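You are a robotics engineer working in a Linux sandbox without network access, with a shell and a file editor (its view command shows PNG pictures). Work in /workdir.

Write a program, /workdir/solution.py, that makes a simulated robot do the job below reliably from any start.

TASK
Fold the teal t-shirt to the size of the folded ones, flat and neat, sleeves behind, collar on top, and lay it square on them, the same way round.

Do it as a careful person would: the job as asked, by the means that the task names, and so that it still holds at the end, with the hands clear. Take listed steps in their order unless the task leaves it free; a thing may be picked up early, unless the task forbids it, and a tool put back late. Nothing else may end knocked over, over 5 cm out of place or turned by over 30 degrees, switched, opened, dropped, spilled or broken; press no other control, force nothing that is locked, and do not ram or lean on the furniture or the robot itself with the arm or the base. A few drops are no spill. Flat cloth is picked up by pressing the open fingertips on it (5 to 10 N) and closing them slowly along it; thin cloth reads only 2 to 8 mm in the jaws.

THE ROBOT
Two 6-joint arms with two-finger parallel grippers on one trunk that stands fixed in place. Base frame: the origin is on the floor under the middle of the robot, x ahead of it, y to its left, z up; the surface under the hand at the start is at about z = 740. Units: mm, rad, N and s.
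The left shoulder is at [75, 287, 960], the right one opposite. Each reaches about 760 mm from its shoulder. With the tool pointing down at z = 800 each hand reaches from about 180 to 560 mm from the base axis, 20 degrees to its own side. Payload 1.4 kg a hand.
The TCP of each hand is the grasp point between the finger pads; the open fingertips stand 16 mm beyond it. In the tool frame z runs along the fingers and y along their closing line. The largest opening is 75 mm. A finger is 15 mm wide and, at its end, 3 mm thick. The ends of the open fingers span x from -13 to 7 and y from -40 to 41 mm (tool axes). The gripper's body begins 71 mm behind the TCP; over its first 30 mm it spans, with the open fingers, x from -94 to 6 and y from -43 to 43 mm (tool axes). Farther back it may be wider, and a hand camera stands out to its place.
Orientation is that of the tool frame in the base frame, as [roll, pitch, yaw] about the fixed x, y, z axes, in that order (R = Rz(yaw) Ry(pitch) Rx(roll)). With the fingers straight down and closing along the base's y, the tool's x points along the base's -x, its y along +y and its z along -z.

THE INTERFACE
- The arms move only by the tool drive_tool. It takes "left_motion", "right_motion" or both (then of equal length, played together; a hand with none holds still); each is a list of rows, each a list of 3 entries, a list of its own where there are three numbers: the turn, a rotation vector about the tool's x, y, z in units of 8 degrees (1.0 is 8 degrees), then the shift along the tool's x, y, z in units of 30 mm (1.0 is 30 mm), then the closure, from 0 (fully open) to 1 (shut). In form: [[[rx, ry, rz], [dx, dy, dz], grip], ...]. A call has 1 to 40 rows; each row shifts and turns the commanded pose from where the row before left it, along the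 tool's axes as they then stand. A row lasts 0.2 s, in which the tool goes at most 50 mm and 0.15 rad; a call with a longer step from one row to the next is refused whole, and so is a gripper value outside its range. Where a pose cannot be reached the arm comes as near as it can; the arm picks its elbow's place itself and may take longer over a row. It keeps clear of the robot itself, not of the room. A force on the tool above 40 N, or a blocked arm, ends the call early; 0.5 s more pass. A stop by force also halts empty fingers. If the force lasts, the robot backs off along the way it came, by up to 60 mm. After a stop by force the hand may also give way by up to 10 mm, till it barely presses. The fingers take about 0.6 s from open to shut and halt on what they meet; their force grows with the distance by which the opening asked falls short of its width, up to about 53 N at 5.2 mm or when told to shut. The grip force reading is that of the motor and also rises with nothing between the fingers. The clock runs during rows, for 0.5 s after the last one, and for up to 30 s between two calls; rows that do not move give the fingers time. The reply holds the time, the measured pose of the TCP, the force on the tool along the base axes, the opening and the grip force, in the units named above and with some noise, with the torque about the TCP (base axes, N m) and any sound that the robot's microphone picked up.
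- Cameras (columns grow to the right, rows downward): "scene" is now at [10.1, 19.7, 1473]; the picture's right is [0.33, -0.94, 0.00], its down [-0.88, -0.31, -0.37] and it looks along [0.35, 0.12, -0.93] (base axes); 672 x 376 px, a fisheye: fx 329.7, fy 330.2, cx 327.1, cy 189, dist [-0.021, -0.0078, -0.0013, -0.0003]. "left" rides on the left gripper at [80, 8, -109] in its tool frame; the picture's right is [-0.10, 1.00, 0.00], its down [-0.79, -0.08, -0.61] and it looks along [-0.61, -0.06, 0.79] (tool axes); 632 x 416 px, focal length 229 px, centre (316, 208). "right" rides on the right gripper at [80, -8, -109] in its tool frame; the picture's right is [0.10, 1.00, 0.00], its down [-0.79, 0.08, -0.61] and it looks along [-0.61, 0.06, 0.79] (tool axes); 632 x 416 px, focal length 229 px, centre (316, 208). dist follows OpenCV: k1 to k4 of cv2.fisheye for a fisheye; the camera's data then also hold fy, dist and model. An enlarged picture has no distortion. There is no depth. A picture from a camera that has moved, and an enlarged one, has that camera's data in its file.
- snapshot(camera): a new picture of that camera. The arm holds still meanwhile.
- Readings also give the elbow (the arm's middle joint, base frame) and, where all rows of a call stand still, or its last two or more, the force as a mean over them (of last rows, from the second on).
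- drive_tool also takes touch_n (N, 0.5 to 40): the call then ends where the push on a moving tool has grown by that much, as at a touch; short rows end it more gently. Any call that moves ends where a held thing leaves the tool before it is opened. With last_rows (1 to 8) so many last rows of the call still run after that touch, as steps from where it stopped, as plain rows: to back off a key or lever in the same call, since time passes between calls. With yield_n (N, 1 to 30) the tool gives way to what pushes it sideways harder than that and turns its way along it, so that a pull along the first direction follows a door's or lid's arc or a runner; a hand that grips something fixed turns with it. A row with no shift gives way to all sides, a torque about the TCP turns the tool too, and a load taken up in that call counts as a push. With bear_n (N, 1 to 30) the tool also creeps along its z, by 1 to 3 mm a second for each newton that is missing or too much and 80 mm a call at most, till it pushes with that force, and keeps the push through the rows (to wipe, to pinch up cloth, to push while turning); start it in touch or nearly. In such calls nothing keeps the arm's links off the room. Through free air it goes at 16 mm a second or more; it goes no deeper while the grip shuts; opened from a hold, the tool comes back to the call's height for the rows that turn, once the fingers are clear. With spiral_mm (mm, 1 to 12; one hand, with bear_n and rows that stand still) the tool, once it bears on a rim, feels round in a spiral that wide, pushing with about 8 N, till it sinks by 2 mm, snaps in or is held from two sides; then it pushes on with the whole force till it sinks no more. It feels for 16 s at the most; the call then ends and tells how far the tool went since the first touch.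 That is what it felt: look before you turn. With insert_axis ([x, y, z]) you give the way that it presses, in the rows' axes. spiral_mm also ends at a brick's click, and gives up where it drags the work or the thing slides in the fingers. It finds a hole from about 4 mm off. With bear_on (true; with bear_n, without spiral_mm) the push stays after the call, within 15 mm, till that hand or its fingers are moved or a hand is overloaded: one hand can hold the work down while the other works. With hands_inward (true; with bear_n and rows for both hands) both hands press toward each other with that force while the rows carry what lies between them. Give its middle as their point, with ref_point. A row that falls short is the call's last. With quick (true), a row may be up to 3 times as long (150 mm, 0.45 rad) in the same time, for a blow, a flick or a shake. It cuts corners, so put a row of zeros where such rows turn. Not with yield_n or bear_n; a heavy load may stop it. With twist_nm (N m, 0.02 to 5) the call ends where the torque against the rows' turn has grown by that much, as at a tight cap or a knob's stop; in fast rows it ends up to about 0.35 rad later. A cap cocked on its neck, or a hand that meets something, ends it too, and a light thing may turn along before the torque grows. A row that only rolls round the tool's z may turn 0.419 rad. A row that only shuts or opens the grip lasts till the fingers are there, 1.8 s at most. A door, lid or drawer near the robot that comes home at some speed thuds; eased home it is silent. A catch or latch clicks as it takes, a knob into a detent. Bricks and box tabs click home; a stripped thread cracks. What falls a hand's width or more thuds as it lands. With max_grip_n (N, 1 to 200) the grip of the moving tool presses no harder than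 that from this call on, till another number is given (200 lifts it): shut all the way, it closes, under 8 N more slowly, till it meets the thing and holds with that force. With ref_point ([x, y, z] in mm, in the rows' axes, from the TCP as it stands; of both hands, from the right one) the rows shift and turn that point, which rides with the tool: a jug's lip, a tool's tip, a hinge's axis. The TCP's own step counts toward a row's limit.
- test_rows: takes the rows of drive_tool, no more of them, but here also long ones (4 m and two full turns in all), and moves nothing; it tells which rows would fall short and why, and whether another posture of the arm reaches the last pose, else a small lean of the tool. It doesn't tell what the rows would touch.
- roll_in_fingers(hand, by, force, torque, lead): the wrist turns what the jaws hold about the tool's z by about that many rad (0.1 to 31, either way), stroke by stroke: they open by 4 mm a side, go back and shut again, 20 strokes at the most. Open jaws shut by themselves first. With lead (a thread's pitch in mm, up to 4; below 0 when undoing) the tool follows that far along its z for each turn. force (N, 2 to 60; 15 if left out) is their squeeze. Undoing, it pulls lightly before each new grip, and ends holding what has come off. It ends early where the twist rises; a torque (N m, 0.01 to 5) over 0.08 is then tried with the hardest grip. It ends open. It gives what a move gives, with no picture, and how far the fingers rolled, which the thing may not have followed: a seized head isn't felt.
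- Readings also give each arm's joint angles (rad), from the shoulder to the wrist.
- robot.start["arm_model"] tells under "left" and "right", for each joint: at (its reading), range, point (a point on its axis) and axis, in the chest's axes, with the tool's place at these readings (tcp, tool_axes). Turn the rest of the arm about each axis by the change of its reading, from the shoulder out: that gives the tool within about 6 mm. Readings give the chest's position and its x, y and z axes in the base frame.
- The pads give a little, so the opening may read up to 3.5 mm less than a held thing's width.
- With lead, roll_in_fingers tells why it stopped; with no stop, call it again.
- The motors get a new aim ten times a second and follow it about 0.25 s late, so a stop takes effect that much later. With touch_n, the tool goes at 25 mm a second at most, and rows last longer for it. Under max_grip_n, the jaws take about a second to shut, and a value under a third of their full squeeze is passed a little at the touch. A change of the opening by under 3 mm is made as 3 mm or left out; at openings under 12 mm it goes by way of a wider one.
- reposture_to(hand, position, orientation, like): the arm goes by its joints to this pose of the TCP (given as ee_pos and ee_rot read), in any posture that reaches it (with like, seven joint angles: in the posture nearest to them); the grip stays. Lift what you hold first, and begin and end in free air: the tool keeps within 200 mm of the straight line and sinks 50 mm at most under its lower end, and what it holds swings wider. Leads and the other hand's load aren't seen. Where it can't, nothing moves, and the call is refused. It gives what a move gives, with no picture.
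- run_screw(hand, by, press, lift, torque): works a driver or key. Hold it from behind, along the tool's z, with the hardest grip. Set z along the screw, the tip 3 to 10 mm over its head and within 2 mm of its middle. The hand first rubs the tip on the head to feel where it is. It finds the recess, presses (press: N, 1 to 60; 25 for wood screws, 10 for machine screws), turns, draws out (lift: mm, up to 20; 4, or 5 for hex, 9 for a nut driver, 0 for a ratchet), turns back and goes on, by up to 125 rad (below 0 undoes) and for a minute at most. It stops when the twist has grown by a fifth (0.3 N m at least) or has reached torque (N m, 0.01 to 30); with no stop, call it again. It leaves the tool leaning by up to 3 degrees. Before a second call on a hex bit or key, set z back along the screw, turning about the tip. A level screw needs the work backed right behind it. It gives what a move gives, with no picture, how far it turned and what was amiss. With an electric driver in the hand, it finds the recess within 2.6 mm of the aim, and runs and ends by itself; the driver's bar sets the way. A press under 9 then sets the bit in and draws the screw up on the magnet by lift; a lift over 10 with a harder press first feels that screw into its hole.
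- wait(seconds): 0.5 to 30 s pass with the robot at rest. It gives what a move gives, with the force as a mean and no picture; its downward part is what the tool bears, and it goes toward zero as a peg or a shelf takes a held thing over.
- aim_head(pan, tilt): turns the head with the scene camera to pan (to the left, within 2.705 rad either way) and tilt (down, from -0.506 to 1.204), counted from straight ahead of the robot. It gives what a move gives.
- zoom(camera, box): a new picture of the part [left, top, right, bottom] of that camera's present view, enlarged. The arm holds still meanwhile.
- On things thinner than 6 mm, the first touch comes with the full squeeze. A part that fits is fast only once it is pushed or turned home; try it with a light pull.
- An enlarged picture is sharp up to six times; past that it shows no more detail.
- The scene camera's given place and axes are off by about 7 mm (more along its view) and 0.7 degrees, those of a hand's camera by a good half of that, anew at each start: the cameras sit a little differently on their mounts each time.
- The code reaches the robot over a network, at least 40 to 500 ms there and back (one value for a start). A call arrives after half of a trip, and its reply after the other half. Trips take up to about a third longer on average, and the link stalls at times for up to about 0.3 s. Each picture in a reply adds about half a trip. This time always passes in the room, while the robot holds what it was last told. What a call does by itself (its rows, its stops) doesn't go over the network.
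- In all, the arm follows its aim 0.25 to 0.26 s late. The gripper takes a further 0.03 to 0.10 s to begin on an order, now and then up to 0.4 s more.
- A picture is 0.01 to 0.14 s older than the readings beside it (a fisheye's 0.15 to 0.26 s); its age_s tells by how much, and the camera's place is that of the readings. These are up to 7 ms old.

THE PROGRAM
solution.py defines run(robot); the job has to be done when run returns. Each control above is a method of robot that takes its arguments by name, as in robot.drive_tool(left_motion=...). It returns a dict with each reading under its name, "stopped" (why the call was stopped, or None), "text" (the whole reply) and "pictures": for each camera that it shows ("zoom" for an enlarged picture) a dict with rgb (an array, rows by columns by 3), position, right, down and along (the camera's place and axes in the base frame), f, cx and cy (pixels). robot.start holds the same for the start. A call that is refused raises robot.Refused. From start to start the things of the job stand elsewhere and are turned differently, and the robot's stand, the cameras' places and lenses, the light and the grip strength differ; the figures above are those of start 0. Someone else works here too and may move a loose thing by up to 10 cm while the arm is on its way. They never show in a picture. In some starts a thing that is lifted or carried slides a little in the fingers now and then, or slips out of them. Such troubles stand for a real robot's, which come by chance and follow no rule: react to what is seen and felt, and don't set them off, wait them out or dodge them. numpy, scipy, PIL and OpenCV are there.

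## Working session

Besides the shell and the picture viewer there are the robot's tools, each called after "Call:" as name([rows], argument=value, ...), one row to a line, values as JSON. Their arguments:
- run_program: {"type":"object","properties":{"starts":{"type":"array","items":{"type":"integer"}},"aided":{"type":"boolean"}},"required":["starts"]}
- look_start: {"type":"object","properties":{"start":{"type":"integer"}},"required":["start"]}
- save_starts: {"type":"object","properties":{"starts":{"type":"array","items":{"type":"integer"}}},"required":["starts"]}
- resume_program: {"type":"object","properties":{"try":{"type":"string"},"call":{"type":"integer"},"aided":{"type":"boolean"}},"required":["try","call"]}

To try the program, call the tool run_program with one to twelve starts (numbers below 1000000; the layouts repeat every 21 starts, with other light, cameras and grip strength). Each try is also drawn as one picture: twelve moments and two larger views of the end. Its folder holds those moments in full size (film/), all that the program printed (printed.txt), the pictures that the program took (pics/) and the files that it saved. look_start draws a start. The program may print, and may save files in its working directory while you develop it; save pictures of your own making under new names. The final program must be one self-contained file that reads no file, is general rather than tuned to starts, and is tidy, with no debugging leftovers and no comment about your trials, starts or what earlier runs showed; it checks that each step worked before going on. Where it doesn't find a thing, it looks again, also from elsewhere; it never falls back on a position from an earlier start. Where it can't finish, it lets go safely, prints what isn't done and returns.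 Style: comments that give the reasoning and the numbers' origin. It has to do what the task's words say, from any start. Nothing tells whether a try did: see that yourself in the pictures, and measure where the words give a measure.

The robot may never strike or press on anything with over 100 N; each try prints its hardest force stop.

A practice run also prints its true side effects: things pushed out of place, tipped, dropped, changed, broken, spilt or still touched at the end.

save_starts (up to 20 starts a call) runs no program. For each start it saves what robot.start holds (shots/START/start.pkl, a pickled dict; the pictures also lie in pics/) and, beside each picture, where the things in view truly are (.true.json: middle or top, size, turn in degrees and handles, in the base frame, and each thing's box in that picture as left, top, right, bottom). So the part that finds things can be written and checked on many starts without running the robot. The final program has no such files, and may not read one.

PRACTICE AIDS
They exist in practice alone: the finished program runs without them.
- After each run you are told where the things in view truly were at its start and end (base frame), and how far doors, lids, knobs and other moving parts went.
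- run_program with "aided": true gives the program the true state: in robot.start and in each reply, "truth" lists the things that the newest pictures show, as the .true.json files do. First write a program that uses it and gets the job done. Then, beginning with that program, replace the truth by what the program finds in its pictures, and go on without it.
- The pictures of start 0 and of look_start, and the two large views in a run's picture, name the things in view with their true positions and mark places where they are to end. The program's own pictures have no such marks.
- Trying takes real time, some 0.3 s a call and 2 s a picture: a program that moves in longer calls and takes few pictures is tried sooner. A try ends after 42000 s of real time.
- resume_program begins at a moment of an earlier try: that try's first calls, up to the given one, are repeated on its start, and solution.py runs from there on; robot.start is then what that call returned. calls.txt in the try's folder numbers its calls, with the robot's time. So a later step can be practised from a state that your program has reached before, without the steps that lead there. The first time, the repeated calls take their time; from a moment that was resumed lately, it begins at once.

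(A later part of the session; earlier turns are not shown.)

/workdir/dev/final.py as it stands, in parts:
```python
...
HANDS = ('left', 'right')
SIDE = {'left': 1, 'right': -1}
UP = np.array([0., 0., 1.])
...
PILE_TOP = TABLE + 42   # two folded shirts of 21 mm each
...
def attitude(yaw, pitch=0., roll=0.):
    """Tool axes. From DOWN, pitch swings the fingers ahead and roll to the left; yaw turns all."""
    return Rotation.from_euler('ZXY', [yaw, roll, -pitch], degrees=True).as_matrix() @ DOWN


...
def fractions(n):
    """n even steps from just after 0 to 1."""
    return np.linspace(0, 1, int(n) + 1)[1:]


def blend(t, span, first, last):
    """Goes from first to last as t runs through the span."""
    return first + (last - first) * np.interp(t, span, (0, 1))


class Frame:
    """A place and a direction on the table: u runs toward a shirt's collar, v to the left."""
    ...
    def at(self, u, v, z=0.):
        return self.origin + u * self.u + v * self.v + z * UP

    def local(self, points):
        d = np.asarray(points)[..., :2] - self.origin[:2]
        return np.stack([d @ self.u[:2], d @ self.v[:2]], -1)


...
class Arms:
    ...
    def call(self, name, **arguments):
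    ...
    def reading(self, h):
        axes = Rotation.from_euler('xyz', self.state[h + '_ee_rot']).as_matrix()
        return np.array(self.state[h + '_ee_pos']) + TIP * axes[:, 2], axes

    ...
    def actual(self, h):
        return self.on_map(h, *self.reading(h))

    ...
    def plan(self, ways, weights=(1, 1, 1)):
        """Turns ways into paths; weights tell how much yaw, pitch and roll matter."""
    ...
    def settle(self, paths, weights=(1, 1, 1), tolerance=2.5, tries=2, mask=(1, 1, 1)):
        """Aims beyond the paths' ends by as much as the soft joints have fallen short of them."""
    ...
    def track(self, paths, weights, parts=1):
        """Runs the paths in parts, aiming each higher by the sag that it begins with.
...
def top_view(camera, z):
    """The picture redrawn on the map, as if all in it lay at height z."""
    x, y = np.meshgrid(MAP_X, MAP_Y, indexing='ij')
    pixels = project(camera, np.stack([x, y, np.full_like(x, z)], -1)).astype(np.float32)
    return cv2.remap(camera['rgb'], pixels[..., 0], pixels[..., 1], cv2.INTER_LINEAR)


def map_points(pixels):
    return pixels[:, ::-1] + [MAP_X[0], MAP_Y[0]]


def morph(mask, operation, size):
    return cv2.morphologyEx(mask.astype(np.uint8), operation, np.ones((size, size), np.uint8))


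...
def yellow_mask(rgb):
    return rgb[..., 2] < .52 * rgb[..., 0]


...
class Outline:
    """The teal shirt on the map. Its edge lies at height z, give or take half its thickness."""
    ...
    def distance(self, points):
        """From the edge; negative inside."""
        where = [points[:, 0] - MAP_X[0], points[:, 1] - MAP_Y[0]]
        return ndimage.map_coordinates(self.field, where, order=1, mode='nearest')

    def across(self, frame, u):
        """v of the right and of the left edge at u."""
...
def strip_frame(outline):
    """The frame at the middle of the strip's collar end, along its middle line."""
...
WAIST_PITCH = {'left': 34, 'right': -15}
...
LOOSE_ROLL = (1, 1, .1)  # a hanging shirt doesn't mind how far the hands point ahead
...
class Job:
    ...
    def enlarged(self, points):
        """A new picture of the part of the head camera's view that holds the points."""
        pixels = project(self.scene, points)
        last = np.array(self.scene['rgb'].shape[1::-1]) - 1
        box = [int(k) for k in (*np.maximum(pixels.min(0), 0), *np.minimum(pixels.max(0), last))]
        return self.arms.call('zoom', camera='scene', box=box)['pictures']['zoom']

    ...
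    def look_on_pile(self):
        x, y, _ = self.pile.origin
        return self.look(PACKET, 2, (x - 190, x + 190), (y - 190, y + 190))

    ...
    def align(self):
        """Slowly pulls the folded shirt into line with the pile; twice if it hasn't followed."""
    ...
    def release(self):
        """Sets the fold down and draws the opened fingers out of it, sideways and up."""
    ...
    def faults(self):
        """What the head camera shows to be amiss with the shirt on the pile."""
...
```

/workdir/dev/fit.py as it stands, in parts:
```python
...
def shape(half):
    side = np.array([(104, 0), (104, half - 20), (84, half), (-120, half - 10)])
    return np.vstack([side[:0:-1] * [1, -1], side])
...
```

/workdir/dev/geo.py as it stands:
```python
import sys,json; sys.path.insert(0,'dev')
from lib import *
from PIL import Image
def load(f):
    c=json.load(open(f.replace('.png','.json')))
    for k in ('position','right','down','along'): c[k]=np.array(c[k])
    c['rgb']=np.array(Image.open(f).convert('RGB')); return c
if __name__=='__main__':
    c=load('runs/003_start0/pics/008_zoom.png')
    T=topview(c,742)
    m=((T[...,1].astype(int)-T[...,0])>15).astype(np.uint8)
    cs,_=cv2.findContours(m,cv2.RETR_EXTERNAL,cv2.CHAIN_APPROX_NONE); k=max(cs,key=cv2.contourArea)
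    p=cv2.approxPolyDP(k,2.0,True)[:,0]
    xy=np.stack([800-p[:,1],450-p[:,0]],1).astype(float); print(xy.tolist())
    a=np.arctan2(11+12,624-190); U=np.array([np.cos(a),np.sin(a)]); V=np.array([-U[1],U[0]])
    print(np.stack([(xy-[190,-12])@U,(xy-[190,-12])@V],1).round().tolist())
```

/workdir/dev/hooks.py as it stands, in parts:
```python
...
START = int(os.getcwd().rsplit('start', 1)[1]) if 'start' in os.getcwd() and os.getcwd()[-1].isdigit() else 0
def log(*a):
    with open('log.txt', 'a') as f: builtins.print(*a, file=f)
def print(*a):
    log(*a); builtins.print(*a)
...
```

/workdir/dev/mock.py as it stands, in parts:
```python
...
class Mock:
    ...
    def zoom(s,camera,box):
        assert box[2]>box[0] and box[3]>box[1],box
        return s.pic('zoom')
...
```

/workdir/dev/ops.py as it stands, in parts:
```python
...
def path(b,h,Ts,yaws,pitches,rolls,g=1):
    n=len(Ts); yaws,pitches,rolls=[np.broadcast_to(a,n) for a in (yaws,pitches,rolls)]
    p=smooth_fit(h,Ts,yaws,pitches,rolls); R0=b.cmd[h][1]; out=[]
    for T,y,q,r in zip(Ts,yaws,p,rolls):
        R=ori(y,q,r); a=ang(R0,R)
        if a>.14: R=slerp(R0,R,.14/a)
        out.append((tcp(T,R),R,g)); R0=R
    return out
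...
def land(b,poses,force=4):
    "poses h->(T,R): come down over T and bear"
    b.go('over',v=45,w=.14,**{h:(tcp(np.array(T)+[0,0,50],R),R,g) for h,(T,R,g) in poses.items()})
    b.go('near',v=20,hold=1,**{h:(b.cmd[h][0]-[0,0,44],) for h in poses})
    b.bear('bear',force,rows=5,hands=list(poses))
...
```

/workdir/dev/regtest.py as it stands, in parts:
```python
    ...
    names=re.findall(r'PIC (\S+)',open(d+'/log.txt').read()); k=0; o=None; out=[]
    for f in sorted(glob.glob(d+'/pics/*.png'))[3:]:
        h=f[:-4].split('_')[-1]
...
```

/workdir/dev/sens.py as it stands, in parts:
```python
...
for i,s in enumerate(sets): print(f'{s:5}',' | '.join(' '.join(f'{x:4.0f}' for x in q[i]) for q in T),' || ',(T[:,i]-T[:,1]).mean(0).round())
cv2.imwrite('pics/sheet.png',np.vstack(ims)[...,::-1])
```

```bash
cd /workdir; cat > dev/regr4.py <<'EOF'
# what the sun's width (fluting of the collar half) goes with
import sys,glob,re,os,pickle,numpy as np,cv2; sys.path.insert(0,'/workdir/dev')
from geo import load
import final as F
from multiprocessing import Pool
two=r'\| l ([-\d,]+) a([-\d,]+) e([-\d,]+) F([-\d,]+) w([\d.]+) \| r ([-\d,]+) a([-\d,]+) e([-\d,]+) F([-\d,]+) w([\d.]+)'
def one(d):
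    t=open(d+'/log.txt').read(); names=re.findall(r'PIC (\S+)',t); fs=sorted(glob.glob(d+'/pics/*zoom.png'))
    if 'faults' not in names or t.count('PIC on_hold')!=2: return
    parts=t.split('PIC on_hold')
    x,y,a=map(float,re.findall(r'  pile \[ *(\S+) +(\S+) +\S+ *\] (\S+)',parts[0])[-1]); pile=F.Frame((x,y),a)
    c=load(fs[names.index('faults')]); o=F.Outline(c,797,2)
    if not len(o.sun): return
    far=np.array([o.across(pile,u) for u in (55,70,85)]); far=np.array([far[:,0].min(),far[:,1].max()]); near=o.across(pile,-65)
    sun=pile.local(o.sun)[0]
    ym=F.morph(F.yellow_mask(F.top_view(c,805)),cv2.MORPH_OPEN,2); Pm=F.map_points(np.argwhere(ym)[:,::-1]); P=pile.local(Pm); k=(np.linalg.norm(P-sun,axis=1)<60)&(o.distance(Pm)<-8); P=P[k]
    uv=pile.local(o.points); horn=uv[uv[:,1]>far[1]-45,0].max()-uv[uv[:,1]<far[0]+45,0].max()
    r=dict(n=d[5:].replace('start',''),rays=np.ptp(P[:,1]),area=len(P)/25,W=np.ptp(far),Wn=np.ptp(near),horn=horn,SH=far.mean()-near.mean())
    st=fs[[k for k,n in enumerate(names) if n=='see_strip'][-1]]; so=F.Outline(load(st),747,10); sf=F.strip_frame(so)
    e=so.across(sf,-238); sh=so.across(sf,-60); r.update(ww=np.ptp(e),ws=np.ptp(sh),wh=np.ptp(so.across(sf,-400)),ssun=sf.local(so.sun)[0][1])
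    body=parts[0].split('PIC see_strip')[-1]
    lines=[(m[0],[np.array(eval(g)) for g in m[1:]]) for m in re.findall(r'\] (\S+) '+two,body)]
    ks=[i for i,(n,l) in enumerate(lines) if n=='pinch*' and l[4]>60]
    if len(ks)!=1: return
    i=ks[0]; pre,land=lines[i-1][1],lines[i][1]; shut=[l for n,l in lines if n=='pinch*'][-1]
    V=lambda p: sf.local(p)[1]
    # where the tip would have met the cloth going along its axis
    tl=V(pre[0])-(pre[0][2]-land[0][2])*np.tan(np.radians(34)); tr=V(pre[5])+(pre[5][2]-land[5][2])*np.tan(np.radians(15))
    H=[np.array(eval(g)) for g in re.findall(two,parts[1])[-1]]; H0=[np.array(eval(g)) for g in re.findall(two,parts[0])[-1]]
    gap=np.linalg.norm(H[0]-H[5]); gap0=np.linalg.norm(H0[0]-H0[5])
    r.update(touchgap=tl-tr,landgap=V(land[0])-V(land[5]),shutgap=V(shut[0])-V(shut[5]),gap=gap,gap0=gap0,
      overT=gap-(tl-tr),overL=gap-(V(land[0])-V(land[5])),overS=gap-(V(shut[0])-V(shut[5])),overT0=gap0-(tl-tr),rest=np.ptp(e)-gap,
      slL1=tl-V(land[0]),slR1=V(land[5])-tr,slL=V(land[0])-V(shut[0]),slR=V(shut[5])-V(land[5]),inL=e[1]-V(land[0]),inR=V(land[5])-e[0],
      dup=sf.local(shut[0])[0]-sf.local(shut[5])[0],jL=float(shut[4]),jR=float(shut[9]),spL=H[1][1]-shut[1][1],spR=shut[6][1]-H[6][1],sp=H[1][1]-shut[1][1]+shut[6][1]-H[6][1],
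      sp0=H0[1][1]-shut[1][1]+shut[6][1]-H0[6][1],dz=H[0][2]-H[5][2],roll=H[1][2],yawd=H[1][0]-H[6][0],pa=a,px=x,py=y)
    return r
if __name__=='__main__':
    ds=sorted(sum((glob.glob(f'runs/{r}*') for r in sys.argv[1].split(',')),[]))
    rows=[r for r in Pool(8).map(one,ds) if r]; pickle.dump(rows,open('/tmp/rows4.pkl','wb'))
    K=list(rows[0])[1:]; A=np.array([[float(r[k]) for k in K] for r in rows]); print(len(A))
    print(' '*9+''.join(f'{k[:6]:>7}' for k in K))
    for i in list(np.argsort(A[:,0])[:int(sys.argv[2]) if len(sys.argv)>2 else 12]): print(f"{rows[i]['n']:9}"+''.join(f'{x:7.0f}' for x in A[i]))
    print('mean     '+''.join(f'{x:7.0f}' for x in A.mean(0))); print('sd       '+''.join(f'{x:7.1f}' for x in A.std(0)))
    for tg in ('rays','W','horn'):
        y=A[:,K.index(tg)]; print(tg,sorted(((float(round(np.corrcoef(A[:,i],y)[0,1],2)),k) for i,k in enumerate(K) if A[:,i].std()>0),key=lambda q:-abs(q[0]))[1:14])
    for b in sorted({r['n'][:3] for r in rows}):
        B=A[[r['n'][:3]==b for r in rows]]; print(b,len(B),*[f'{k} {B[:,K.index(k)].mean():.0f}±{B[:,K.index(k)].std():.0f}' for k in ('rays','W','Wn','horn','SH','overT','overL','sp','ww','ws')])
EOF
python3 dev/regr4.py 040,042,043,044,045,048,050,052,053 16
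```

```text
100
            rays   area      W     Wn   horn     SH     ww     ws     wh   ssun touchg landga shutga    gap   gap0  overT  overL  overS overT0   rest   slL1   slR1    slL    slR    inL    inR    dup     jL     jR    spL    spR     sp    sp0     dz   roll   yawd     pa     px     py
053_989       74     56    198    166      4      7    168    171    161     -2    109     95     56    116    108      8     22     60     -1     52      9      5     23     16     37     36      1      7      7     -1     -4     -5     17      1     66     -4     -3    351   -320
053_987       74     53    166    179     -3      5    176    169    173     -8    116    103     82    120    119      4     17     38      4     56      4      8     10     11     34     39      4      7      7     18     14     32     24     16     51      2     12    348   -330
048_896       76     59    191    161      1      3    172    169    169    -10    115     97     72    119    114      4     22     47     -1     53      9      8     12     13     35     40      1      7      7     16      5     21     20     -1     53      1     -3    336   -332
042_768       76     59    178    158     -1     14    156    146    169     -9     94     76     47     91     88     -3     15     44     -6     65     10      8     18     11     41     40     -0      5      8     17     15     32     32      2     56      0      6    399   -317
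042_762       76     48    160    157    -14     24    153    152    140     -9    104     81     53     96     91     -7     15     44    -13     56     16      7     18     10     37     35      5      8      8     19     17     36     37      4     61      0     -5    347   -329
048_882       79     69    188    170      8      2    172    167    167     -5    112     98     75    114    112      3     16     39      0     58      5      9     11     12     35     39     -1      8      6     19      9     28     26      0     50      0      5    342   -328
053_991       79     70    193    158      8     10    160    157    169      1     99     82     57    103     97      4     21     46     -2     56      9      8     15     10     38     39      3      9      7     26     10     36     21     -8     58     -1     -3    395   -302
044_828       79     67    211    161    -16     10    156    153    158     -1     97     82     34    102     98      5     21     68      1     54     14      1     27     21     40     34      3      8      9      6      5     11     10      4     67      0     -4    479   -222
048_894       79     86    186    175     -5     11    179    172    173    -10    118    104     61    125    121      6     20     63      2     55      5      9     22     21     37     38     -1      6      7     20      7     27     25     -1     55      0      6    392   -319
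042_761       80     58    170    150      1     13    149    152    151     -7     91     79     60     99     94      8     20     39      3     50     10      2     12      7     39     31      4      8      7     17     16     33     33     -1     42     -1      6    330   -333
042_764       80     68    165    157     10     -8    147    153    137     -4     96     80     57     90     82     -6     10     33    -13     57     14      2      6     17     38     29      5      7      6     21     14     35     41      3     51      3     14    494   -222
045_855       80     82    195    177     12     -9    163    163    157     -4    109     94     70    114    110      5     20     44      1     49     11      4     17      8     36     33      7      7      7     15      6     21     19      0     49      0     12    365   -330
045_841       81     82    199    168      1     -4    165    170    155    -11    105     90     54    111    106      6     21     57      2     53      9      5     23     14     37     37     -1      6      7     13      4     17     16     -2     43      0     -3    344   -288
044_812       81     74    200    164     -0      3    166    160    170     -6    105     90     34    109    107      4     19     76      2     56     10      5     39     18     40     35     -1      7      8     -1     -3     -4     -8      6     72     -2     -8    341   -328
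050_928       81     75    216    161      9      1    164    163    175     -5    102     84     72    106    101      4     22     34     -1     58     10      8      9      4     39     40      8      7      7     11      3     14     14     -2     53      1     -2    420   -262
043_797       81     81    187    170      0     10    174    161    193    -12    114     99     77    120    117      6     20     43      3     55     10      5     14      8     41     34      4      7      7     17     17     34     35     -1     64      0     -4    346   -332
mean          85     76    190    167      7      0    164    164    163     -5    106     91     67    111    106      5     20     44      1     54      9      6     14     10     37     37      1      7      7     15      9     24     23     -1     54     -0      0    374   -297
sd           4.1    8.6   13.9    8.9   10.0    8.7    8.2    7.7   11.9    5.5    7.6    8.3   11.8    8.7    9.8    4.0    2.3    9.1    5.0    3.3    3.2    2.5    5.4    4.4    2.5    2.1    2.8    0.7    0.7    5.6    6.1    9.8    8.3    5.5    9.5    1.3    5.9   46.9   42.3
rays [(0.63, 'area'), (-0.29, 'ww'), (-0.25, 'wh'), (-0.25, 'landgap'), (0.23, 'horn'), (-0.23, 'touchgap'), (-0.22, 'SH'), (-0.22, 'gap0'), (-0.2, 'gap'), (0.18, 'spR'), (-0.17, 'rest'), (0.15, 'overL'), (-0.14, 'slL')]
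W [(0.59, 'Wn'), (0.54, 'gap'), (0.53, 'ww'), (-0.51, 'sp0'), (0.5, 'landgap'), (0.5, 'gap0'), (0.49, 'ws'), (0.47, 'touchgap'), (0.4, 'wh'), (-0.38, 'spR'), (-0.38, 'sp'), (0.29, 'overT'), (0.27, 'overL')]
horn [(-0.72, 'SH'), (0.43, 'ssun'), (0.25, 'pa'), (0.23, 'rays'), (-0.19, 'jR'), (-0.18, 'overS'), (-0.18, 'slL'), (-0.17, 'slR'), (-0.17, 'spL'), (0.15, 'ws'), (-0.14, 'sp'), (0.13, 'shutgap'), (0.11, 'slR1')]
040 9 rays 87±3 W 188±17 Wn 165±11 horn 6±7 SH 2±7 overT 7±2 overL 18±2 sp 32±3 ww 159±7 ws 154±5
042 11 rays 85±6 W 172±15 Wn 156±9 horn 4±9 SH 4±9 overT 1±7 overL 18±3 sp 34±3 ww 153±8 ws 153±7
043 12 rays 85±3 W 184±11 Wn 164±7 horn 8±7 SH 5±8 overT 6±4 overL 19±2 sp 33±2 ww 164±7 ws 163±5
044 8 rays 85±4 W 193±11 Wn 164±7 horn 12±14 SH -3±9 overT 5±1 overL 20±2 sp 11±7 ww 163±5 ws 163±7
045 12 rays 85±3 W 196±7 Wn 172±6 horn 8±9 SH -3±7 overT 6±3 overL 20±2 sp 20±3 ww 167±5 ws 169±5
048 12 rays 83±4 W 193±12 Wn 168±5 horn 2±9 SH 2±6 overT 4±2 overL 20±2 sp 20±5 ww 169±5 ws 166±5
050 12 rays 83±2 W 201±8 Wn 171±8 horn 9±13 SH -2±11 overT 6±4 overL 20±2 sp 18±7 ww 169±7 ws 168±6
052 12 rays 87±4 W 188±10 Wn 167±7 horn 9±7 SH -1±6 overT 5±4 overL 20±2 sp 22±10 ww 164±6 ws 165±3
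053 12 rays 83±5 W 191±10 Wn 170±7 horn 5±10 SH 0±9 overT 6±2 overL 20±2 sp 26±13 ww 168±7 ws 169±6
```

```bash
cd /workdir; ls runs/053_start987/film; sed -n 80,125p runs/053_start987/calls.txt | cut -c1-120; cat dev/res_lay.py | head -60; cat dev/resume.py | head -40
```

```text
00_0s.png
01_19s.png
02_36s.png
03_54s.png
04_73s.png
05_91s.png
06_102s.png
07_114s.png
08_135s.png
09_158s.png
10_180s.png
11_211s.png
80 152.4 s drive_tool
81 153.4 s drive_tool
82 154.4 s drive_tool
83 155.4 s drive_tool
84 156.5 s drive_tool
85 157.5 s drive_tool
86 158.5 s drive_tool
87 159.5 s drive_tool
88 161.0 s drive_tool
89 162.4 s drive_tool
90 163.8 s drive_tool
91 164.0 s zoom
92 165.3 s drive_tool
93 166.1 s drive_tool
94 166.2 s zoom
95 167.9 s drive_tool
96 169.7 s drive_tool
97 175.1 s drive_tool
98 175.3 s zoom
99 175.6 s zoom
100 180.2 s drive_tool
101 181.6 s drive_tool
102 184.2 s drive_tool
103 188.7 s drive_tool
104 190.5 s drive_tool
105 195.5 s drive_tool
106 195.6 s zoom
107 196.0 s zoom
108 199.0 s drive_tool
109 200.6 s drive_tool
110 203.2 s drive_tool
111 206.6 s drive_tool
112 208.5 s drive_tool
113 210.9 s drive_tool
114 211.0 s zoom


def run(robot):
    job = Job(robot)
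    for h in HANDS:
        job.arms.opening[h] = job.arms.width(h)
    job.wary = False
    job.lay()
    print(job.faults())


def restore(robot, folder, n):
    import re
    j = Job(robot); a = j.arms
    log = open(f'/workdir/runs/{folder}/log.txt').read()
    line = re.search(rf'\[{n} t=\d+\] PINCH.*', log); before = log[:line.start()]
    for h in HANDS:
        m = re.search(rf'\| {h[0]} ([-\d,]+) a([-\d,]+)', line.group(0))
        tip, R = a.reading(h)
        a.bias[h] = (np.array(eval(m[1])) - tip, attitude(*eval(m[2])) @ R.T); a.opening[h] = 0.
    m = re.findall(r'  pile \[(.*?)\] (\S+)', before)[-1]
    j.pile = Frame([float(x) for x in m[0].split()], float(m[1]))
    j.scene = a.call('snapshot', camera='scene')['pictures']['scene']
    return j


def view(j, tag):
    a = j.arms; print('PIC', tag); a.show(tag)
    mid = (a.actual('left')[0] + a.actual('right')[0]) / 2
    uv = project(j.scene, [mid + (x, y, z) for x in (-70, 70) for y in (-150, 150) for z in (10, -250)])
    a.call('zoom', camera='scene', box=[int(k) for k in (*np.maximum(uv.min(0), 0), *np.minimum(uv.max(0), [671, 375]))])


def inside(j, tag):
    a = j.arms
    T = {t['name']: t for t in (lambda T: T['things'] if isinstance(T, dict) else T)(a.call('snapshot', camera='scene').get('truth') or [])}.get('teal t-shirt')
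    if not T: return
    L, R = a.actual('left')[0], a.actual('right')[0]; mid = (L + R) / 2
    f = Frame(mid, np.degrees(np.arctan2(R[0] - L[0], L[1] - R[1])))
    g = lambda p: np.array([*f.local(np.array(p)), p[2] - mid[2]]).round()
    print('IN', tag, 'neck', g(T['neck']), 'hem', *map(g, T['own_corners'][:2]), 'sleeves', *map(g, T['own_corners'][2:]))
```

View /workdir/runs/053_start987/film.png

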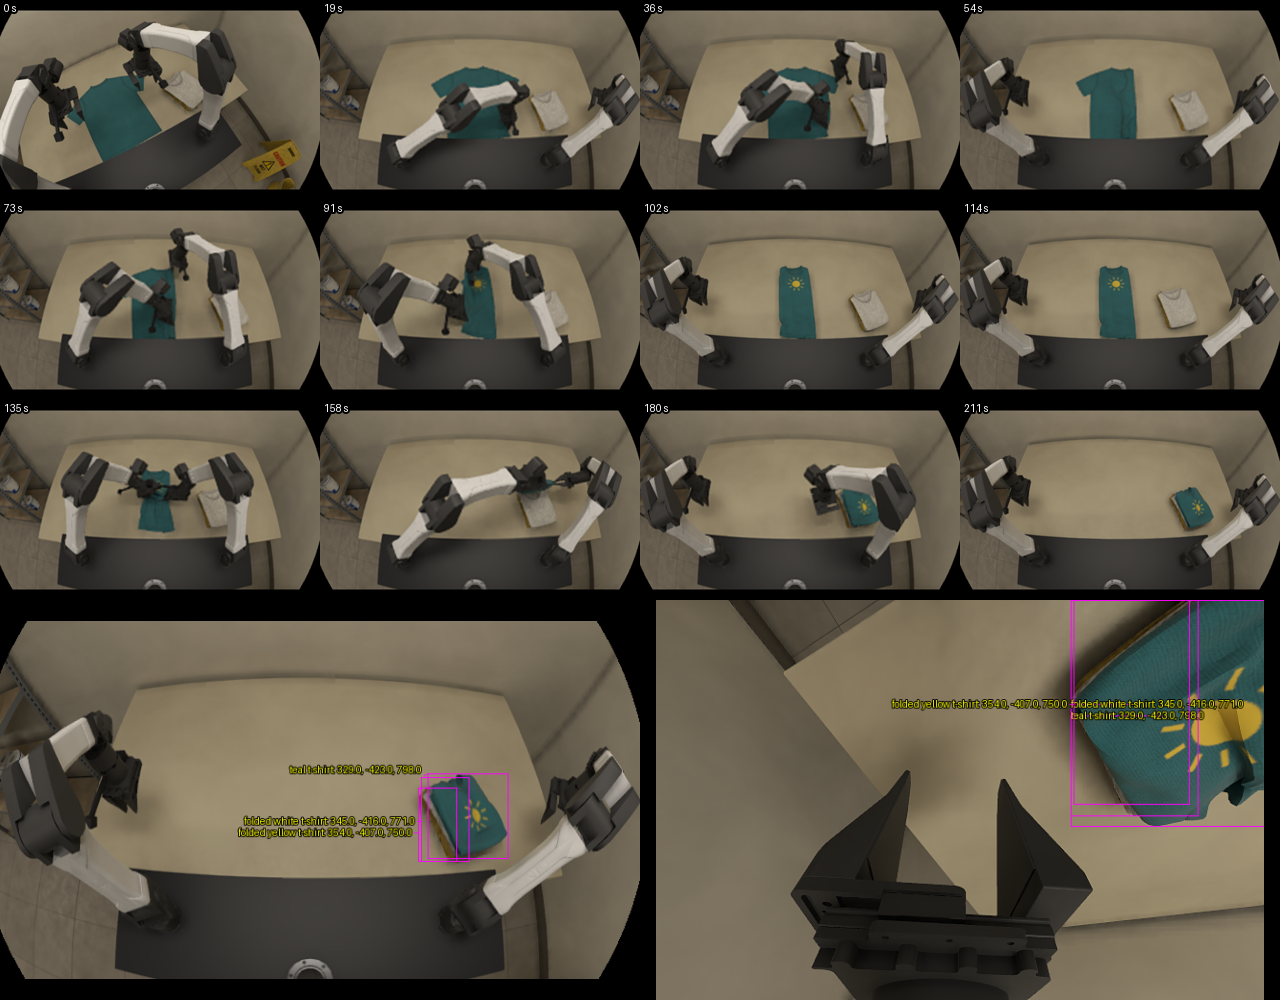

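```bash
cd /workdir; cp dev/final.py dev/final_053.py
for s in 987 989 991 1001; do grep -B2 -m1 'PIC align' runs/053_start$s/log.txt | head -2; done
cat > dev/res_relay.py <<'EOF'


def restore(robot):
    import re
    j = Job(robot); a = j.arms
    log_ = open(f'/workdir/runs/053_start{START}/log.txt').read().split('PIC align')[0]
    line = log_.strip().split('\n')[-1]
    for h in HANDS:
        m = re.search(rf'\| {h[0]} ([-\d,]+) a([-\d,]+) e([-\d,]+)', line)
        tip, R = a.reading(h)
        a.bias[h] = (np.array(eval(m[1])) - tip, attitude(*eval(m[2])) @ R.T); a.opening[h] = 0.
        a.aim[h] = (tip - np.array(eval(m[3])), R)
    m = re.findall(r'  pile \[(.*?)\] (\S+) \[(.*?)\]', log_)[-1]
    j.pile = Frame([float(x) for x in m[0].split()], float(m[1])); j.pile_size = np.array([float(x) for x in m[2].split()])
    j.scene = a.call('snapshot', camera='scene')['pictures']['scene']
    j.on_pile = True; j.strip_width = 170
    return j, np.array([float(x) for x in re.findall(r'SPLAY (.*)', log_)[-1].split()])


def run(robot):
    j, trim = restore(robot); arms, pile = j.arms, j.pile
    L, R = (arms.actual(h)[0] for h in HANDS)
    taut, aside = np.linalg.norm(L - R) / 2 + 1, pile.local((L + R) / 2)[1]
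    hang = j.pile_size[0] + 9 - 34 + 15
    def both(steps):
        ways = {h: [] for h in HANDS}
        for point, angle, gap, roll, (*splays, higher, nearer) in steps:
            for h, splay in zip(HANDS, splays):
                offset = SIDE[h] * np.array([-nearer / 2, gap, higher / 2])
                tip = Frame(point, angle).at(*offset) + point[2] * UP
                ways[h].append((tip, (angle - 90, WAIST_PITCH[h] + SIDE[h] * splay, roll), 0))
        return arms.plan(ways, LOOSE_ROLL)
    def laying(t):
        knots = (0, .25, .36, .58, .81, 1)
        u = np.interp(t, knots, (30, 24, 4, -56, -122, -178)) + j.pile_size[0] / 2
        z = np.interp(t, knots, (hang + 30, hang - 38, hang - 59, hang - 101, 74, 40))
        return pile.at(u, aside, PILE_TOP + z)
    def path(trim, gap):
        laid = np.array([max(trim[0], 22), trim[1], 0, .6 * trim[2]])
        return both([(laying(t), pile.angle, gap, blend(t, (.4, .9), 30, 10), blend(t, (.55, .9), trim, laid)) for t in (0, *fractions(30))])
    def see():
        j.look_on_pile(); arms.call('snapshot', camera='right')
    def hanging():
        mid = (arms.actual('left')[0] + arms.actual('right')[0]) / 2
        j.enlarged([mid + (x, y, z) for x in (-70, 70) for y in (-150, 150) for z in (10, -250)])
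    see(); arms.call('snapshot', camera='left')
    for new, gap in PLAN(trim, taut):
        up = path(new, gap)
        arms.track({h: up[h][::-1] for h in HANDS}, LOOSE_ROLL, parts=4)
        arms.settle({h: up[h][:1] for h in HANDS}, LOOSE_ROLL, tolerance=4)
        hanging()
        arms.track({h: up[h][1:19] for h in HANDS}, LOOSE_ROLL, parts=9)
        arms.track({h: up[h][19:] for h in HANDS}, LOOSE_ROLL, parts=3)
        see()
    j.align(); j.release(); print(j.faults())

PLAN = lambda trim, taut: [(trim, taut), (np.array([0, 0, 0, 0.]), taut + 5)]
EOF
cat dev/final.py dev/hooks.py dev/res_relay.py > solution.py; python3 -c "import ast;ast.parse(open('solution.py').read())"; grep -n -B1 -A1 zoom runs/053_start987/calls.txt | sed -n 18,40p; grep -n zoom runs/053_start989/calls.txt
```

```text
[89 t=162] lay | l 307,-270,848 a-78,57,13 e1,-2,6 F2,-9,-2 w6.6 | r 338,-384,848 a-79,-37,11 e0,10,7 F-0,4,1 w6.9
[90 t=164] lay | l 266,-280,828 a-79,57,11 e-1,-4,12 F1,-3,1 w6.4 | r 299,-391,824 a-79,-37,9 e0,10,9 F0,4,2 w6.9
[90 t=178] lay | l 332,-256,845 a-93,53,12 e3,4,-7 F3,-4,-2 w6.4 | r 329,-372,846 a-93,-19,12 e1,1,5 F1,0,1 w6.7
[91 t=179] lay | l 290,-254,823 a-94,54,10 e1,4,-6 F2,-4,-2 w6.4 | r 289,-369,821 a-93,-19,10 e0,3,4 F2,-1,-1 w6.7
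[88 t=170] lay | l 371,-243,845 a-93,63,12 e3,5,-8 F3,-4,-2 w7.8 | r 365,-346,847 a-94,-32,11 e-0,2,0 F2,-1,-1 w7.0
[89 t=171] lay | l 330,-242,823 a-93,64,10 e2,5,-7 F3,-4,-2 w7.8 | r 325,-344,822 a-94,-32,9 e-1,3,0 F2,-1,-1 w7.0
[89 t=165] lay | l 314,-261,847 a-97,57,12 e-0,5,-4 F3,-4,-2 w6.2 | r 308,-385,847 a-97,-36,12 e4,-0,1 F0,0,0 w7.0
[90 t=167] lay | l 274,-255,823 a-97,58,10 e-2,6,-2 F2,-4,-2 w6.1 | r 266,-379,823 a-97,-36,10 e2,2,1 F0,-0,1 w7.0
69-69 140.1 s drive_tool
70:70 140.2 s zoom
71:71 140.4 s zoom
72-72 142.3 s drive_tool
--
77-77 149.8 s drive_tool
78:78 149.9 s zoom
79-79 151.2 s drive_tool
--
90-90 163.8 s drive_tool
91:91 164.0 s zoom
92-92 165.3 s drive_tool
93-93 166.1 s drive_tool
94:94 166.2 s zoom
95-95 167.9 s drive_tool
--
97-97 175.1 s drive_tool
98:98 175.3 s zoom
99:99 175.6 s zoom
100-100 180.2 s drive_tool
--
105-105 195.5 s drive_tool
106:106 195.6 s zoom
4:4 5.7 s zoom
5:5 6.2 s zoom
27:27 61.4 s zoom
51:51 115.0 s zoom
60:60 128.3 s zoom
72:72 154.1 s zoom
73:73 154.3 s zoom
79:79 163.8 s zoom
92:92 179.3 s zoom
94:94 181.0 s zoom
98:98 190.3 s zoom
99:99 190.7 s zoom
107:107 212.1 s zoom
```

Call:
resume_program(try="053_start987", call=90)

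```text
start 987: the program ran to its end; ended at 225 s after 52 calls; force stops 0; side effects: guest pile was pushed out of place; picture: runs/054_start987/film.png
truly, at the start (base frame, mm): teal t-shirt middle [421.0, 0.0, 742.0], its own corners (two of the hem, then the upper outer ends) [[199.0, -178.0, 742.0], [181.0, 154.0, 742.0], [523.0, 258.0, 743.0], [549.0, -246.0, 743.0]], the middle of its top edge [624.0, 11.0, 742.0], 100% lying open; folded white t-shirt middle [336.0, -409.0, 771.0], turned -73.0 degrees; folded yellow t-shirt middle [346.0, -398.0, 750.0], turned -75.0 degrees
truly, at the end (base frame, mm): teal t-shirt middle [338.0, -335.0, 795.0], its own corners (two of the hem, then the upper outer ends) [[432.0, -280.0, 787.0], [437.0, -391.0, 783.0], [403.0, -304.0, 788.0], [395.0, -328.0, 793.0]], the middle of its top edge [445.0, -316.0, 784.0], 28% lying open; folded white t-shirt middle [352.0, -335.0, 771.0], turned -77.0 degrees; folded yellow t-shirt middle [362.0, -323.0, 750.0], turned -80.0 degrees
Folded to [224. 205.] mm on a pile of [226. 185.] mm; near, right, far and left edge stand out by [ 2. 10. -4. 10.] mm.
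[]
```

Call:
resume_program(try="053_start989", call=91)

```text
start 989: the program ran to its end; ended at 255 s after 53 calls; force stops 0; side effects: guest pile was pushed out of place; picture: runs/055_start989/film.png
truly, at the start (base frame, mm): teal t-shirt middle [421.0, 0.0, 742.0], its own corners (two of the hem, then the upper outer ends) [[199.0, -178.0, 742.0], [181.0, 154.0, 742.0], [523.0, 258.0, 743.0], [549.0, -246.0, 743.0]], the middle of its top edge [624.0, 11.0, 742.0], 100% lying open; folded white t-shirt middle [340.0, -376.0, 771.0], turned -108.0 degrees; folded yellow t-shirt middle [350.0, -374.0, 750.0], turned -111.0 degrees
truly, at the end (base frame, mm): teal t-shirt middle [341.0, -306.0, 795.0], its own corners (two of the hem, then the upper outer ends) [[447.0, -246.0, 787.0], [436.0, -335.0, 787.0], [402.0, -274.0, 789.0], [399.0, -346.0, 797.0]], the middle of its top edge [452.0, -312.0, 783.0], 27% lying open; folded white t-shirt middle [347.0, -306.0, 771.0], turned -94.0 degrees; folded yellow t-shirt middle [357.0, -307.0, 750.0], turned -96.0 degrees
Folded to [235. 220.] mm on a pile of [234. 192.] mm; near, right, far and left edge stand out by [-6. 13.  7. 16.] mm.
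["the shirt isn't within 25 mm of the pile's size"]
```

```bash
cd /workdir; cat > dev/allpics.py <<'EOF'
import sys,glob,cv2,numpy as np
cols,H=int(sys.argv[2]),int(sys.argv[3]); rows=[]
for d in sorted(sum((glob.glob(f'runs/{r}*') for r in sys.argv[1].split(',')),[])):
    ims=[]
    for f in sorted(glob.glob(d+'/pics/*.png')):
        if 'scene' in f or '/000_' in f: continue
        im=cv2.imread(f); h,w=im.shape[:2]; s=H/max(h,w); im=cv2.resize(im,(int(w*s),int(h*s)),interpolation=cv2.INTER_AREA)
        c=np.zeros((H,H,3),np.uint8); c[:im.shape[0],:im.shape[1]]=(255*(im/255.)**.7).astype(np.uint8)
        cv2.putText(c,d[5:].replace('start','')+' '+f.split('/')[-1][:-4],(3,14),0,.45,(0,0,255),1); ims.append(c)
    while len(ims)%cols: ims.append(ims[0]*0)
    rows+=[np.hstack(ims[i:i+cols]) for i in range(0,len(ims),cols)]
S=np.vstack(rows); cv2.imwrite('pics/sheet.png',S); print(S.shape)
EOF
python3 dev/allpics.py 054,055 6 320
```

```text
(1280, 1920, 3)
```

View /workdir/pics/sheet.png

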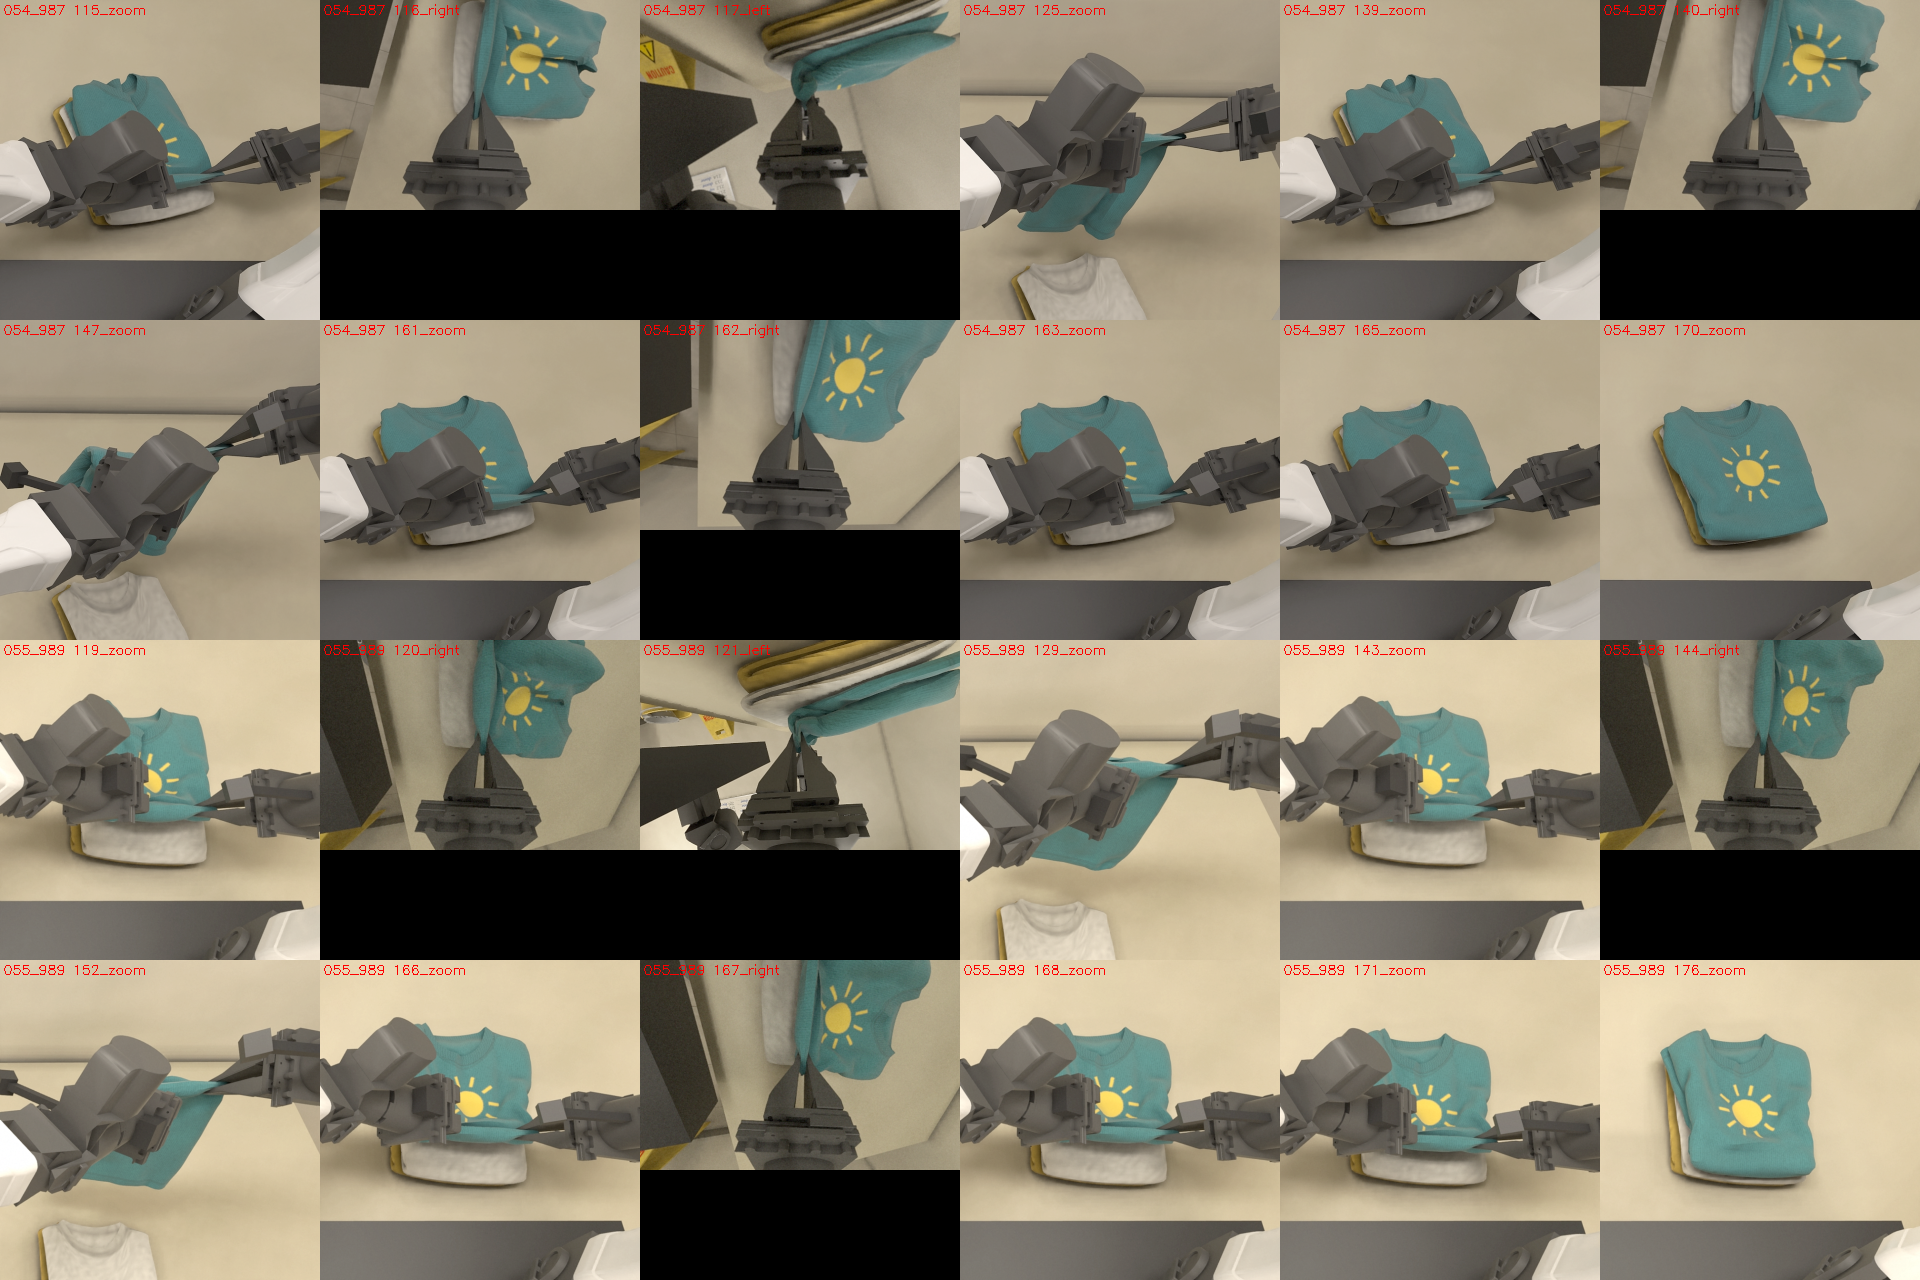

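```bash
cd /workdir; for d in runs/054_start987 runs/055_start989; do grep -E 'settle|PIC' -B1 $d/log.txt | grep -v '^--' | cut -c1-150; done
python3 - <<'EOF'
s=open('/workdir/dev/res_relay.py').read()
s=s.replace("    see(); arms.call('snapshot', camera='left')\n","")
s=s.replace("""    for new, gap in PLAN(trim, taut):
        up = path(new, gap)
""","""    for first, wide, new, gap in PLAN(trim, taut):
        up = path(first, wide)
""").replace("""        arms.settle({h: up[h][:1] for h in HANDS}, LOOSE_ROLL, tolerance=4)
""","""        up = path(new, gap)
        arms.track({h: up[h][:1] for h in HANDS}, LOOSE_ROLL)
        arms.settle({h: up[h][:1] for h in HANDS}, LOOSE_ROLL, tolerance=4)
""")
s=s[:s.index('PLAN =')]+"""T = lambda *a: np.array([*a, 0.])
PLAN = lambda trim, taut: ([(trim, taut + 6, trim, taut + 6), (T(4, 4, 5), taut + 6, T(12, 10, 5), taut + 6)] if START == 987 else
                           [(trim, taut + 6, T(16, 13, 5), taut + 6)])
"""
open('/workdir/dev/res_relay.py','w').write(s)
EOF
cat dev/final.py dev/hooks.py dev/res_relay.py > solution.py
```

```text
PIC see
[8 t=174] run | l 474,-232,1028 a-80,50,49 e-2,1,-13 F3,-5,-0 w6.4 | r 494,-340,1020 a-75,-29,36 e-6,15,-6 F1,0,-2 w6.9
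[9 t=174] settle | l 473,-236,1035 a-79,53,51 e-2,-0,-11 F4,-7,1 w6.4 | r 499,-349,1028 a-79,-33,37 e-6,15,-1 F-3,3,-2 w6.9
[10 t=175] settle | r 498,-349,1026 a-79,-34,36 e-6,15,1 F-4,4,-2 w6.9
PIC hanging
[23 t=189] run | l 265,-280,829 a-78,55,10 e-2,-1,8 F0,-2,1 w6.4 | r 299,-388,822 a-78,-33,10 e1,9,6 F0,3,2 w6.9
PIC see
[29 t=199] run | l 473,-230,1027 a-83,37,63 e-1,-2,-6 F2,-5,0 w6.4 | r 497,-344,1029 a-74,-11,31 e-5,18,1 F-4,2,-2 w6.9
[30 t=200] settle | l 471,-231,1028 a-82,39,65 e-2,-4,-6 F3,-8,1 w6.4 | r 497,-351,1028 a-78,-15,29 e-7,21,0 F-4,4,-3 w6.9
PIC hanging
[43 t=214] run | l 267,-275,829 a-78,56,10 e-1,-3,11 F1,-3,1 w6.4 | r 295,-389,823 a-78,-16,11 e-1,16,6 F1,3,1 w6.9
PIC see
PIC align
[47 t=216] align | l 259,-278,829 a-78,56,10 e-1,-4,10 F0,-1,0 w6.4 | r 288,-392,821 a-78,-16,11 e-1,15,4 F1,2,0 w6.9
PIC align
[51 t=224] travel | l 277,438,896 a2,-1,1 e-13,-2,16 F3,1,0 w27.6 | r 276,-616,887 a-29,2,-2 e6,4,7 F0,1,0 w28.0
PIC faults
PIC see
[8 t=190] run | l 502,-260,1034 a-93,43,65 e-1,8,-13 F4,-5,1 w6.1 | r 494,-380,1033 a-92,-18,30 e-0,2,3 F-3,2,-2 w6.7
[9 t=191] settle | l 501,-263,1040 a-94,42,68 e-0,9,-12 F3,-3,0 w6.1 | r 494,-383,1031 a-93,-18,29 e-1,1,2 F0,-0,1 w6.7
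[10 t=192] settle | l 502,-264,1041 a-94,42,68 e0,10,-10 F2,-3,0 w6.1
PIC hanging
[23 t=206] run | l 290,-252,825 a-93,56,10 e0,4,-6 F2,-5,-2 w6.1 | r 289,-369,822 a-93,-19,10 e-0,3,4 F2,0,-1 w6.7
PIC see
[29 t=216] run | l 503,-256,1031 a-93,40,66 e-1,5,-12 F-0,-2,-2 w6.1 | r 495,-383,1036 a-92,-14,30 e-0,5,3 F-3,2,-3 w6.7
[30 t=217] settle | l 501,-258,1037 a-95,37,68 e-1,7,-11 F-1,1,-1 w6.1
[31 t=218] settle | l 502,-258,1038 a-96,37,68 e-1,8,-9 F-2,3,-2 w6.1
PIC hanging
[44 t=234] run | l 292,-249,825 a-93,57,11 e0,0,-2 F2,-4,-1 w5.8 | r 285,-373,820 a-93,-16,10 e-1,5,4 F1,0,-1 w6.7
PIC see
PIC align
[48 t=236] align | l 278,-243,826 a-93,57,11 e1,-0,-1 F1,-5,-1 w5.8 | r 273,-367,821 a-93,-16,10 e1,4,5 F2,1,-2 w6.7
PIC align
[52 t=255] travel | l 287,443,867 a0,0,-1 e-3,3,-13 F2,1,0 w27.5 | r 271,-616,887 a-30,0,-1 e1,4,7 F-1,0,0 w28.5
PIC faults
```

Call:
resume_program(try="053_start989", call=91)

```text
start 989: the program ran to its end; ended at 219 s after 30 calls; force stops 0; side effects: guest pile was pushed out of place; picture: runs/056_start989/film.png
truly, at the start (base frame, mm): teal t-shirt middle [421.0, 0.0, 742.0], its own corners (two of the hem, then the upper outer ends) [[199.0, -178.0, 742.0], [181.0, 154.0, 742.0], [523.0, 258.0, 743.0], [549.0, -246.0, 743.0]], the middle of its top edge [624.0, 11.0, 742.0], 100% lying open; folded white t-shirt middle [340.0, -376.0, 771.0], turned -108.0 degrees; folded yellow t-shirt middle [350.0, -374.0, 750.0], turned -111.0 degrees
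truly, at the end (base frame, mm): teal t-shirt middle [343.0, -309.0, 795.0], its own corners (two of the hem, then the upper outer ends) [[447.0, -257.0, 786.0], [437.0, -322.0, 792.0], [401.0, -268.0, 792.0], [389.0, -364.0, 800.0]], the middle of its top edge [453.0, -313.0, 783.0], 26% lying open; folded white t-shirt middle [347.0, -306.0, 771.0], turned -94.0 degrees; folded yellow t-shirt middle [357.0, -307.0, 750.0], turned -96.0 degrees
Folded to [234. 206.] mm on a pile of [234. 192.] mm; near, right, far and left edge stand out by [-9.  7.  9.  8.] mm.
[]
```

Call:
resume_program(try="053_start987", call=90)

```text
start 987: the program ran to its end; ended at 227 s after 52 calls; force stops 0; side effects: guest pile was pushed out of place; picture: runs/057_start987/film.png
truly, at the start (base frame, mm): teal t-shirt middle [421.0, 0.0, 742.0], its own corners (two of the hem, then the upper outer ends) [[199.0, -178.0, 742.0], [181.0, 154.0, 742.0], [523.0, 258.0, 743.0], [549.0, -246.0, 743.0]], the middle of its top edge [624.0, 11.0, 742.0], 100% lying open; folded white t-shirt middle [336.0, -409.0, 771.0], turned -73.0 degrees; folded yellow t-shirt middle [346.0, -398.0, 750.0], turned -75.0 degrees
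truly, at the end (base frame, mm): teal t-shirt middle [337.0, -336.0, 796.0], its own corners (two of the hem, then the upper outer ends) [[430.0, -292.0, 788.0], [430.0, -378.0, 785.0], [397.0, -299.0, 794.0], [389.0, -343.0, 802.0]], the middle of its top edge [443.0, -317.0, 789.0], 27% lying open; folded white t-shirt middle [352.0, -335.0, 771.0], turned -77.0 degrees; folded yellow t-shirt middle [362.0, -323.0, 750.0], turned -80.0 degrees
Folded to [221. 199.] mm on a pile of [226. 185.] mm; near, right, far and left edge stand out by [ 3.  6. -8.  8.] mm.
[]
```

```bash
cd /workdir; python3 dev/allpics.py 056,057 5 380;  for d in runs/056_start989 runs/057_start987; do grep -E 'PIC (hang|see)' -B1 $d/log.txt | grep -v '^--' | cut -c1-150; done
```

```text
(1520, 1900, 3)
[8 t=192] settle | l 500,-258,1039 a-93,53,58 e-2,5,3 F-0,-1,0 w6.4
PIC hanging
[21 t=206] run | l 292,-249,822 a-93,58,11 e1,-2,2 F1,-6,-1 w6.1 | r 286,-373,821 a-94,-29,9 e-3,6,7 F1,3,-0 w6.7
PIC see
[8 t=176] settle | r 497,-352,1024 a-80,-35,37 e-10,24,5 F2,1,2 w6.9
PIC hanging
[21 t=189] run | l 265,-277,829 a-78,57,10 e-1,-6,14 F1,-4,1 w6.4 | r 299,-391,823 a-78,-35,10 e-1,14,11 F-0,4,3 w6.9
PIC see
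[30 t=202] settle | l 470,-231,1031 a-80,50,52 e-4,-8,-3 F1,-3,-2 w6.4 | r 496,-352,1026 a-78,-26,31 e-8,24,4 F3,2,2 w6.9
PIC hanging
[43 t=216] run | l 266,-277,827 a-78,57,10 e-1,-6,11 F1,-4,1 w6.4 | r 298,-392,822 a-78,-26,10 e-0,15,8 F0,4,1 w6.9
PIC see
```

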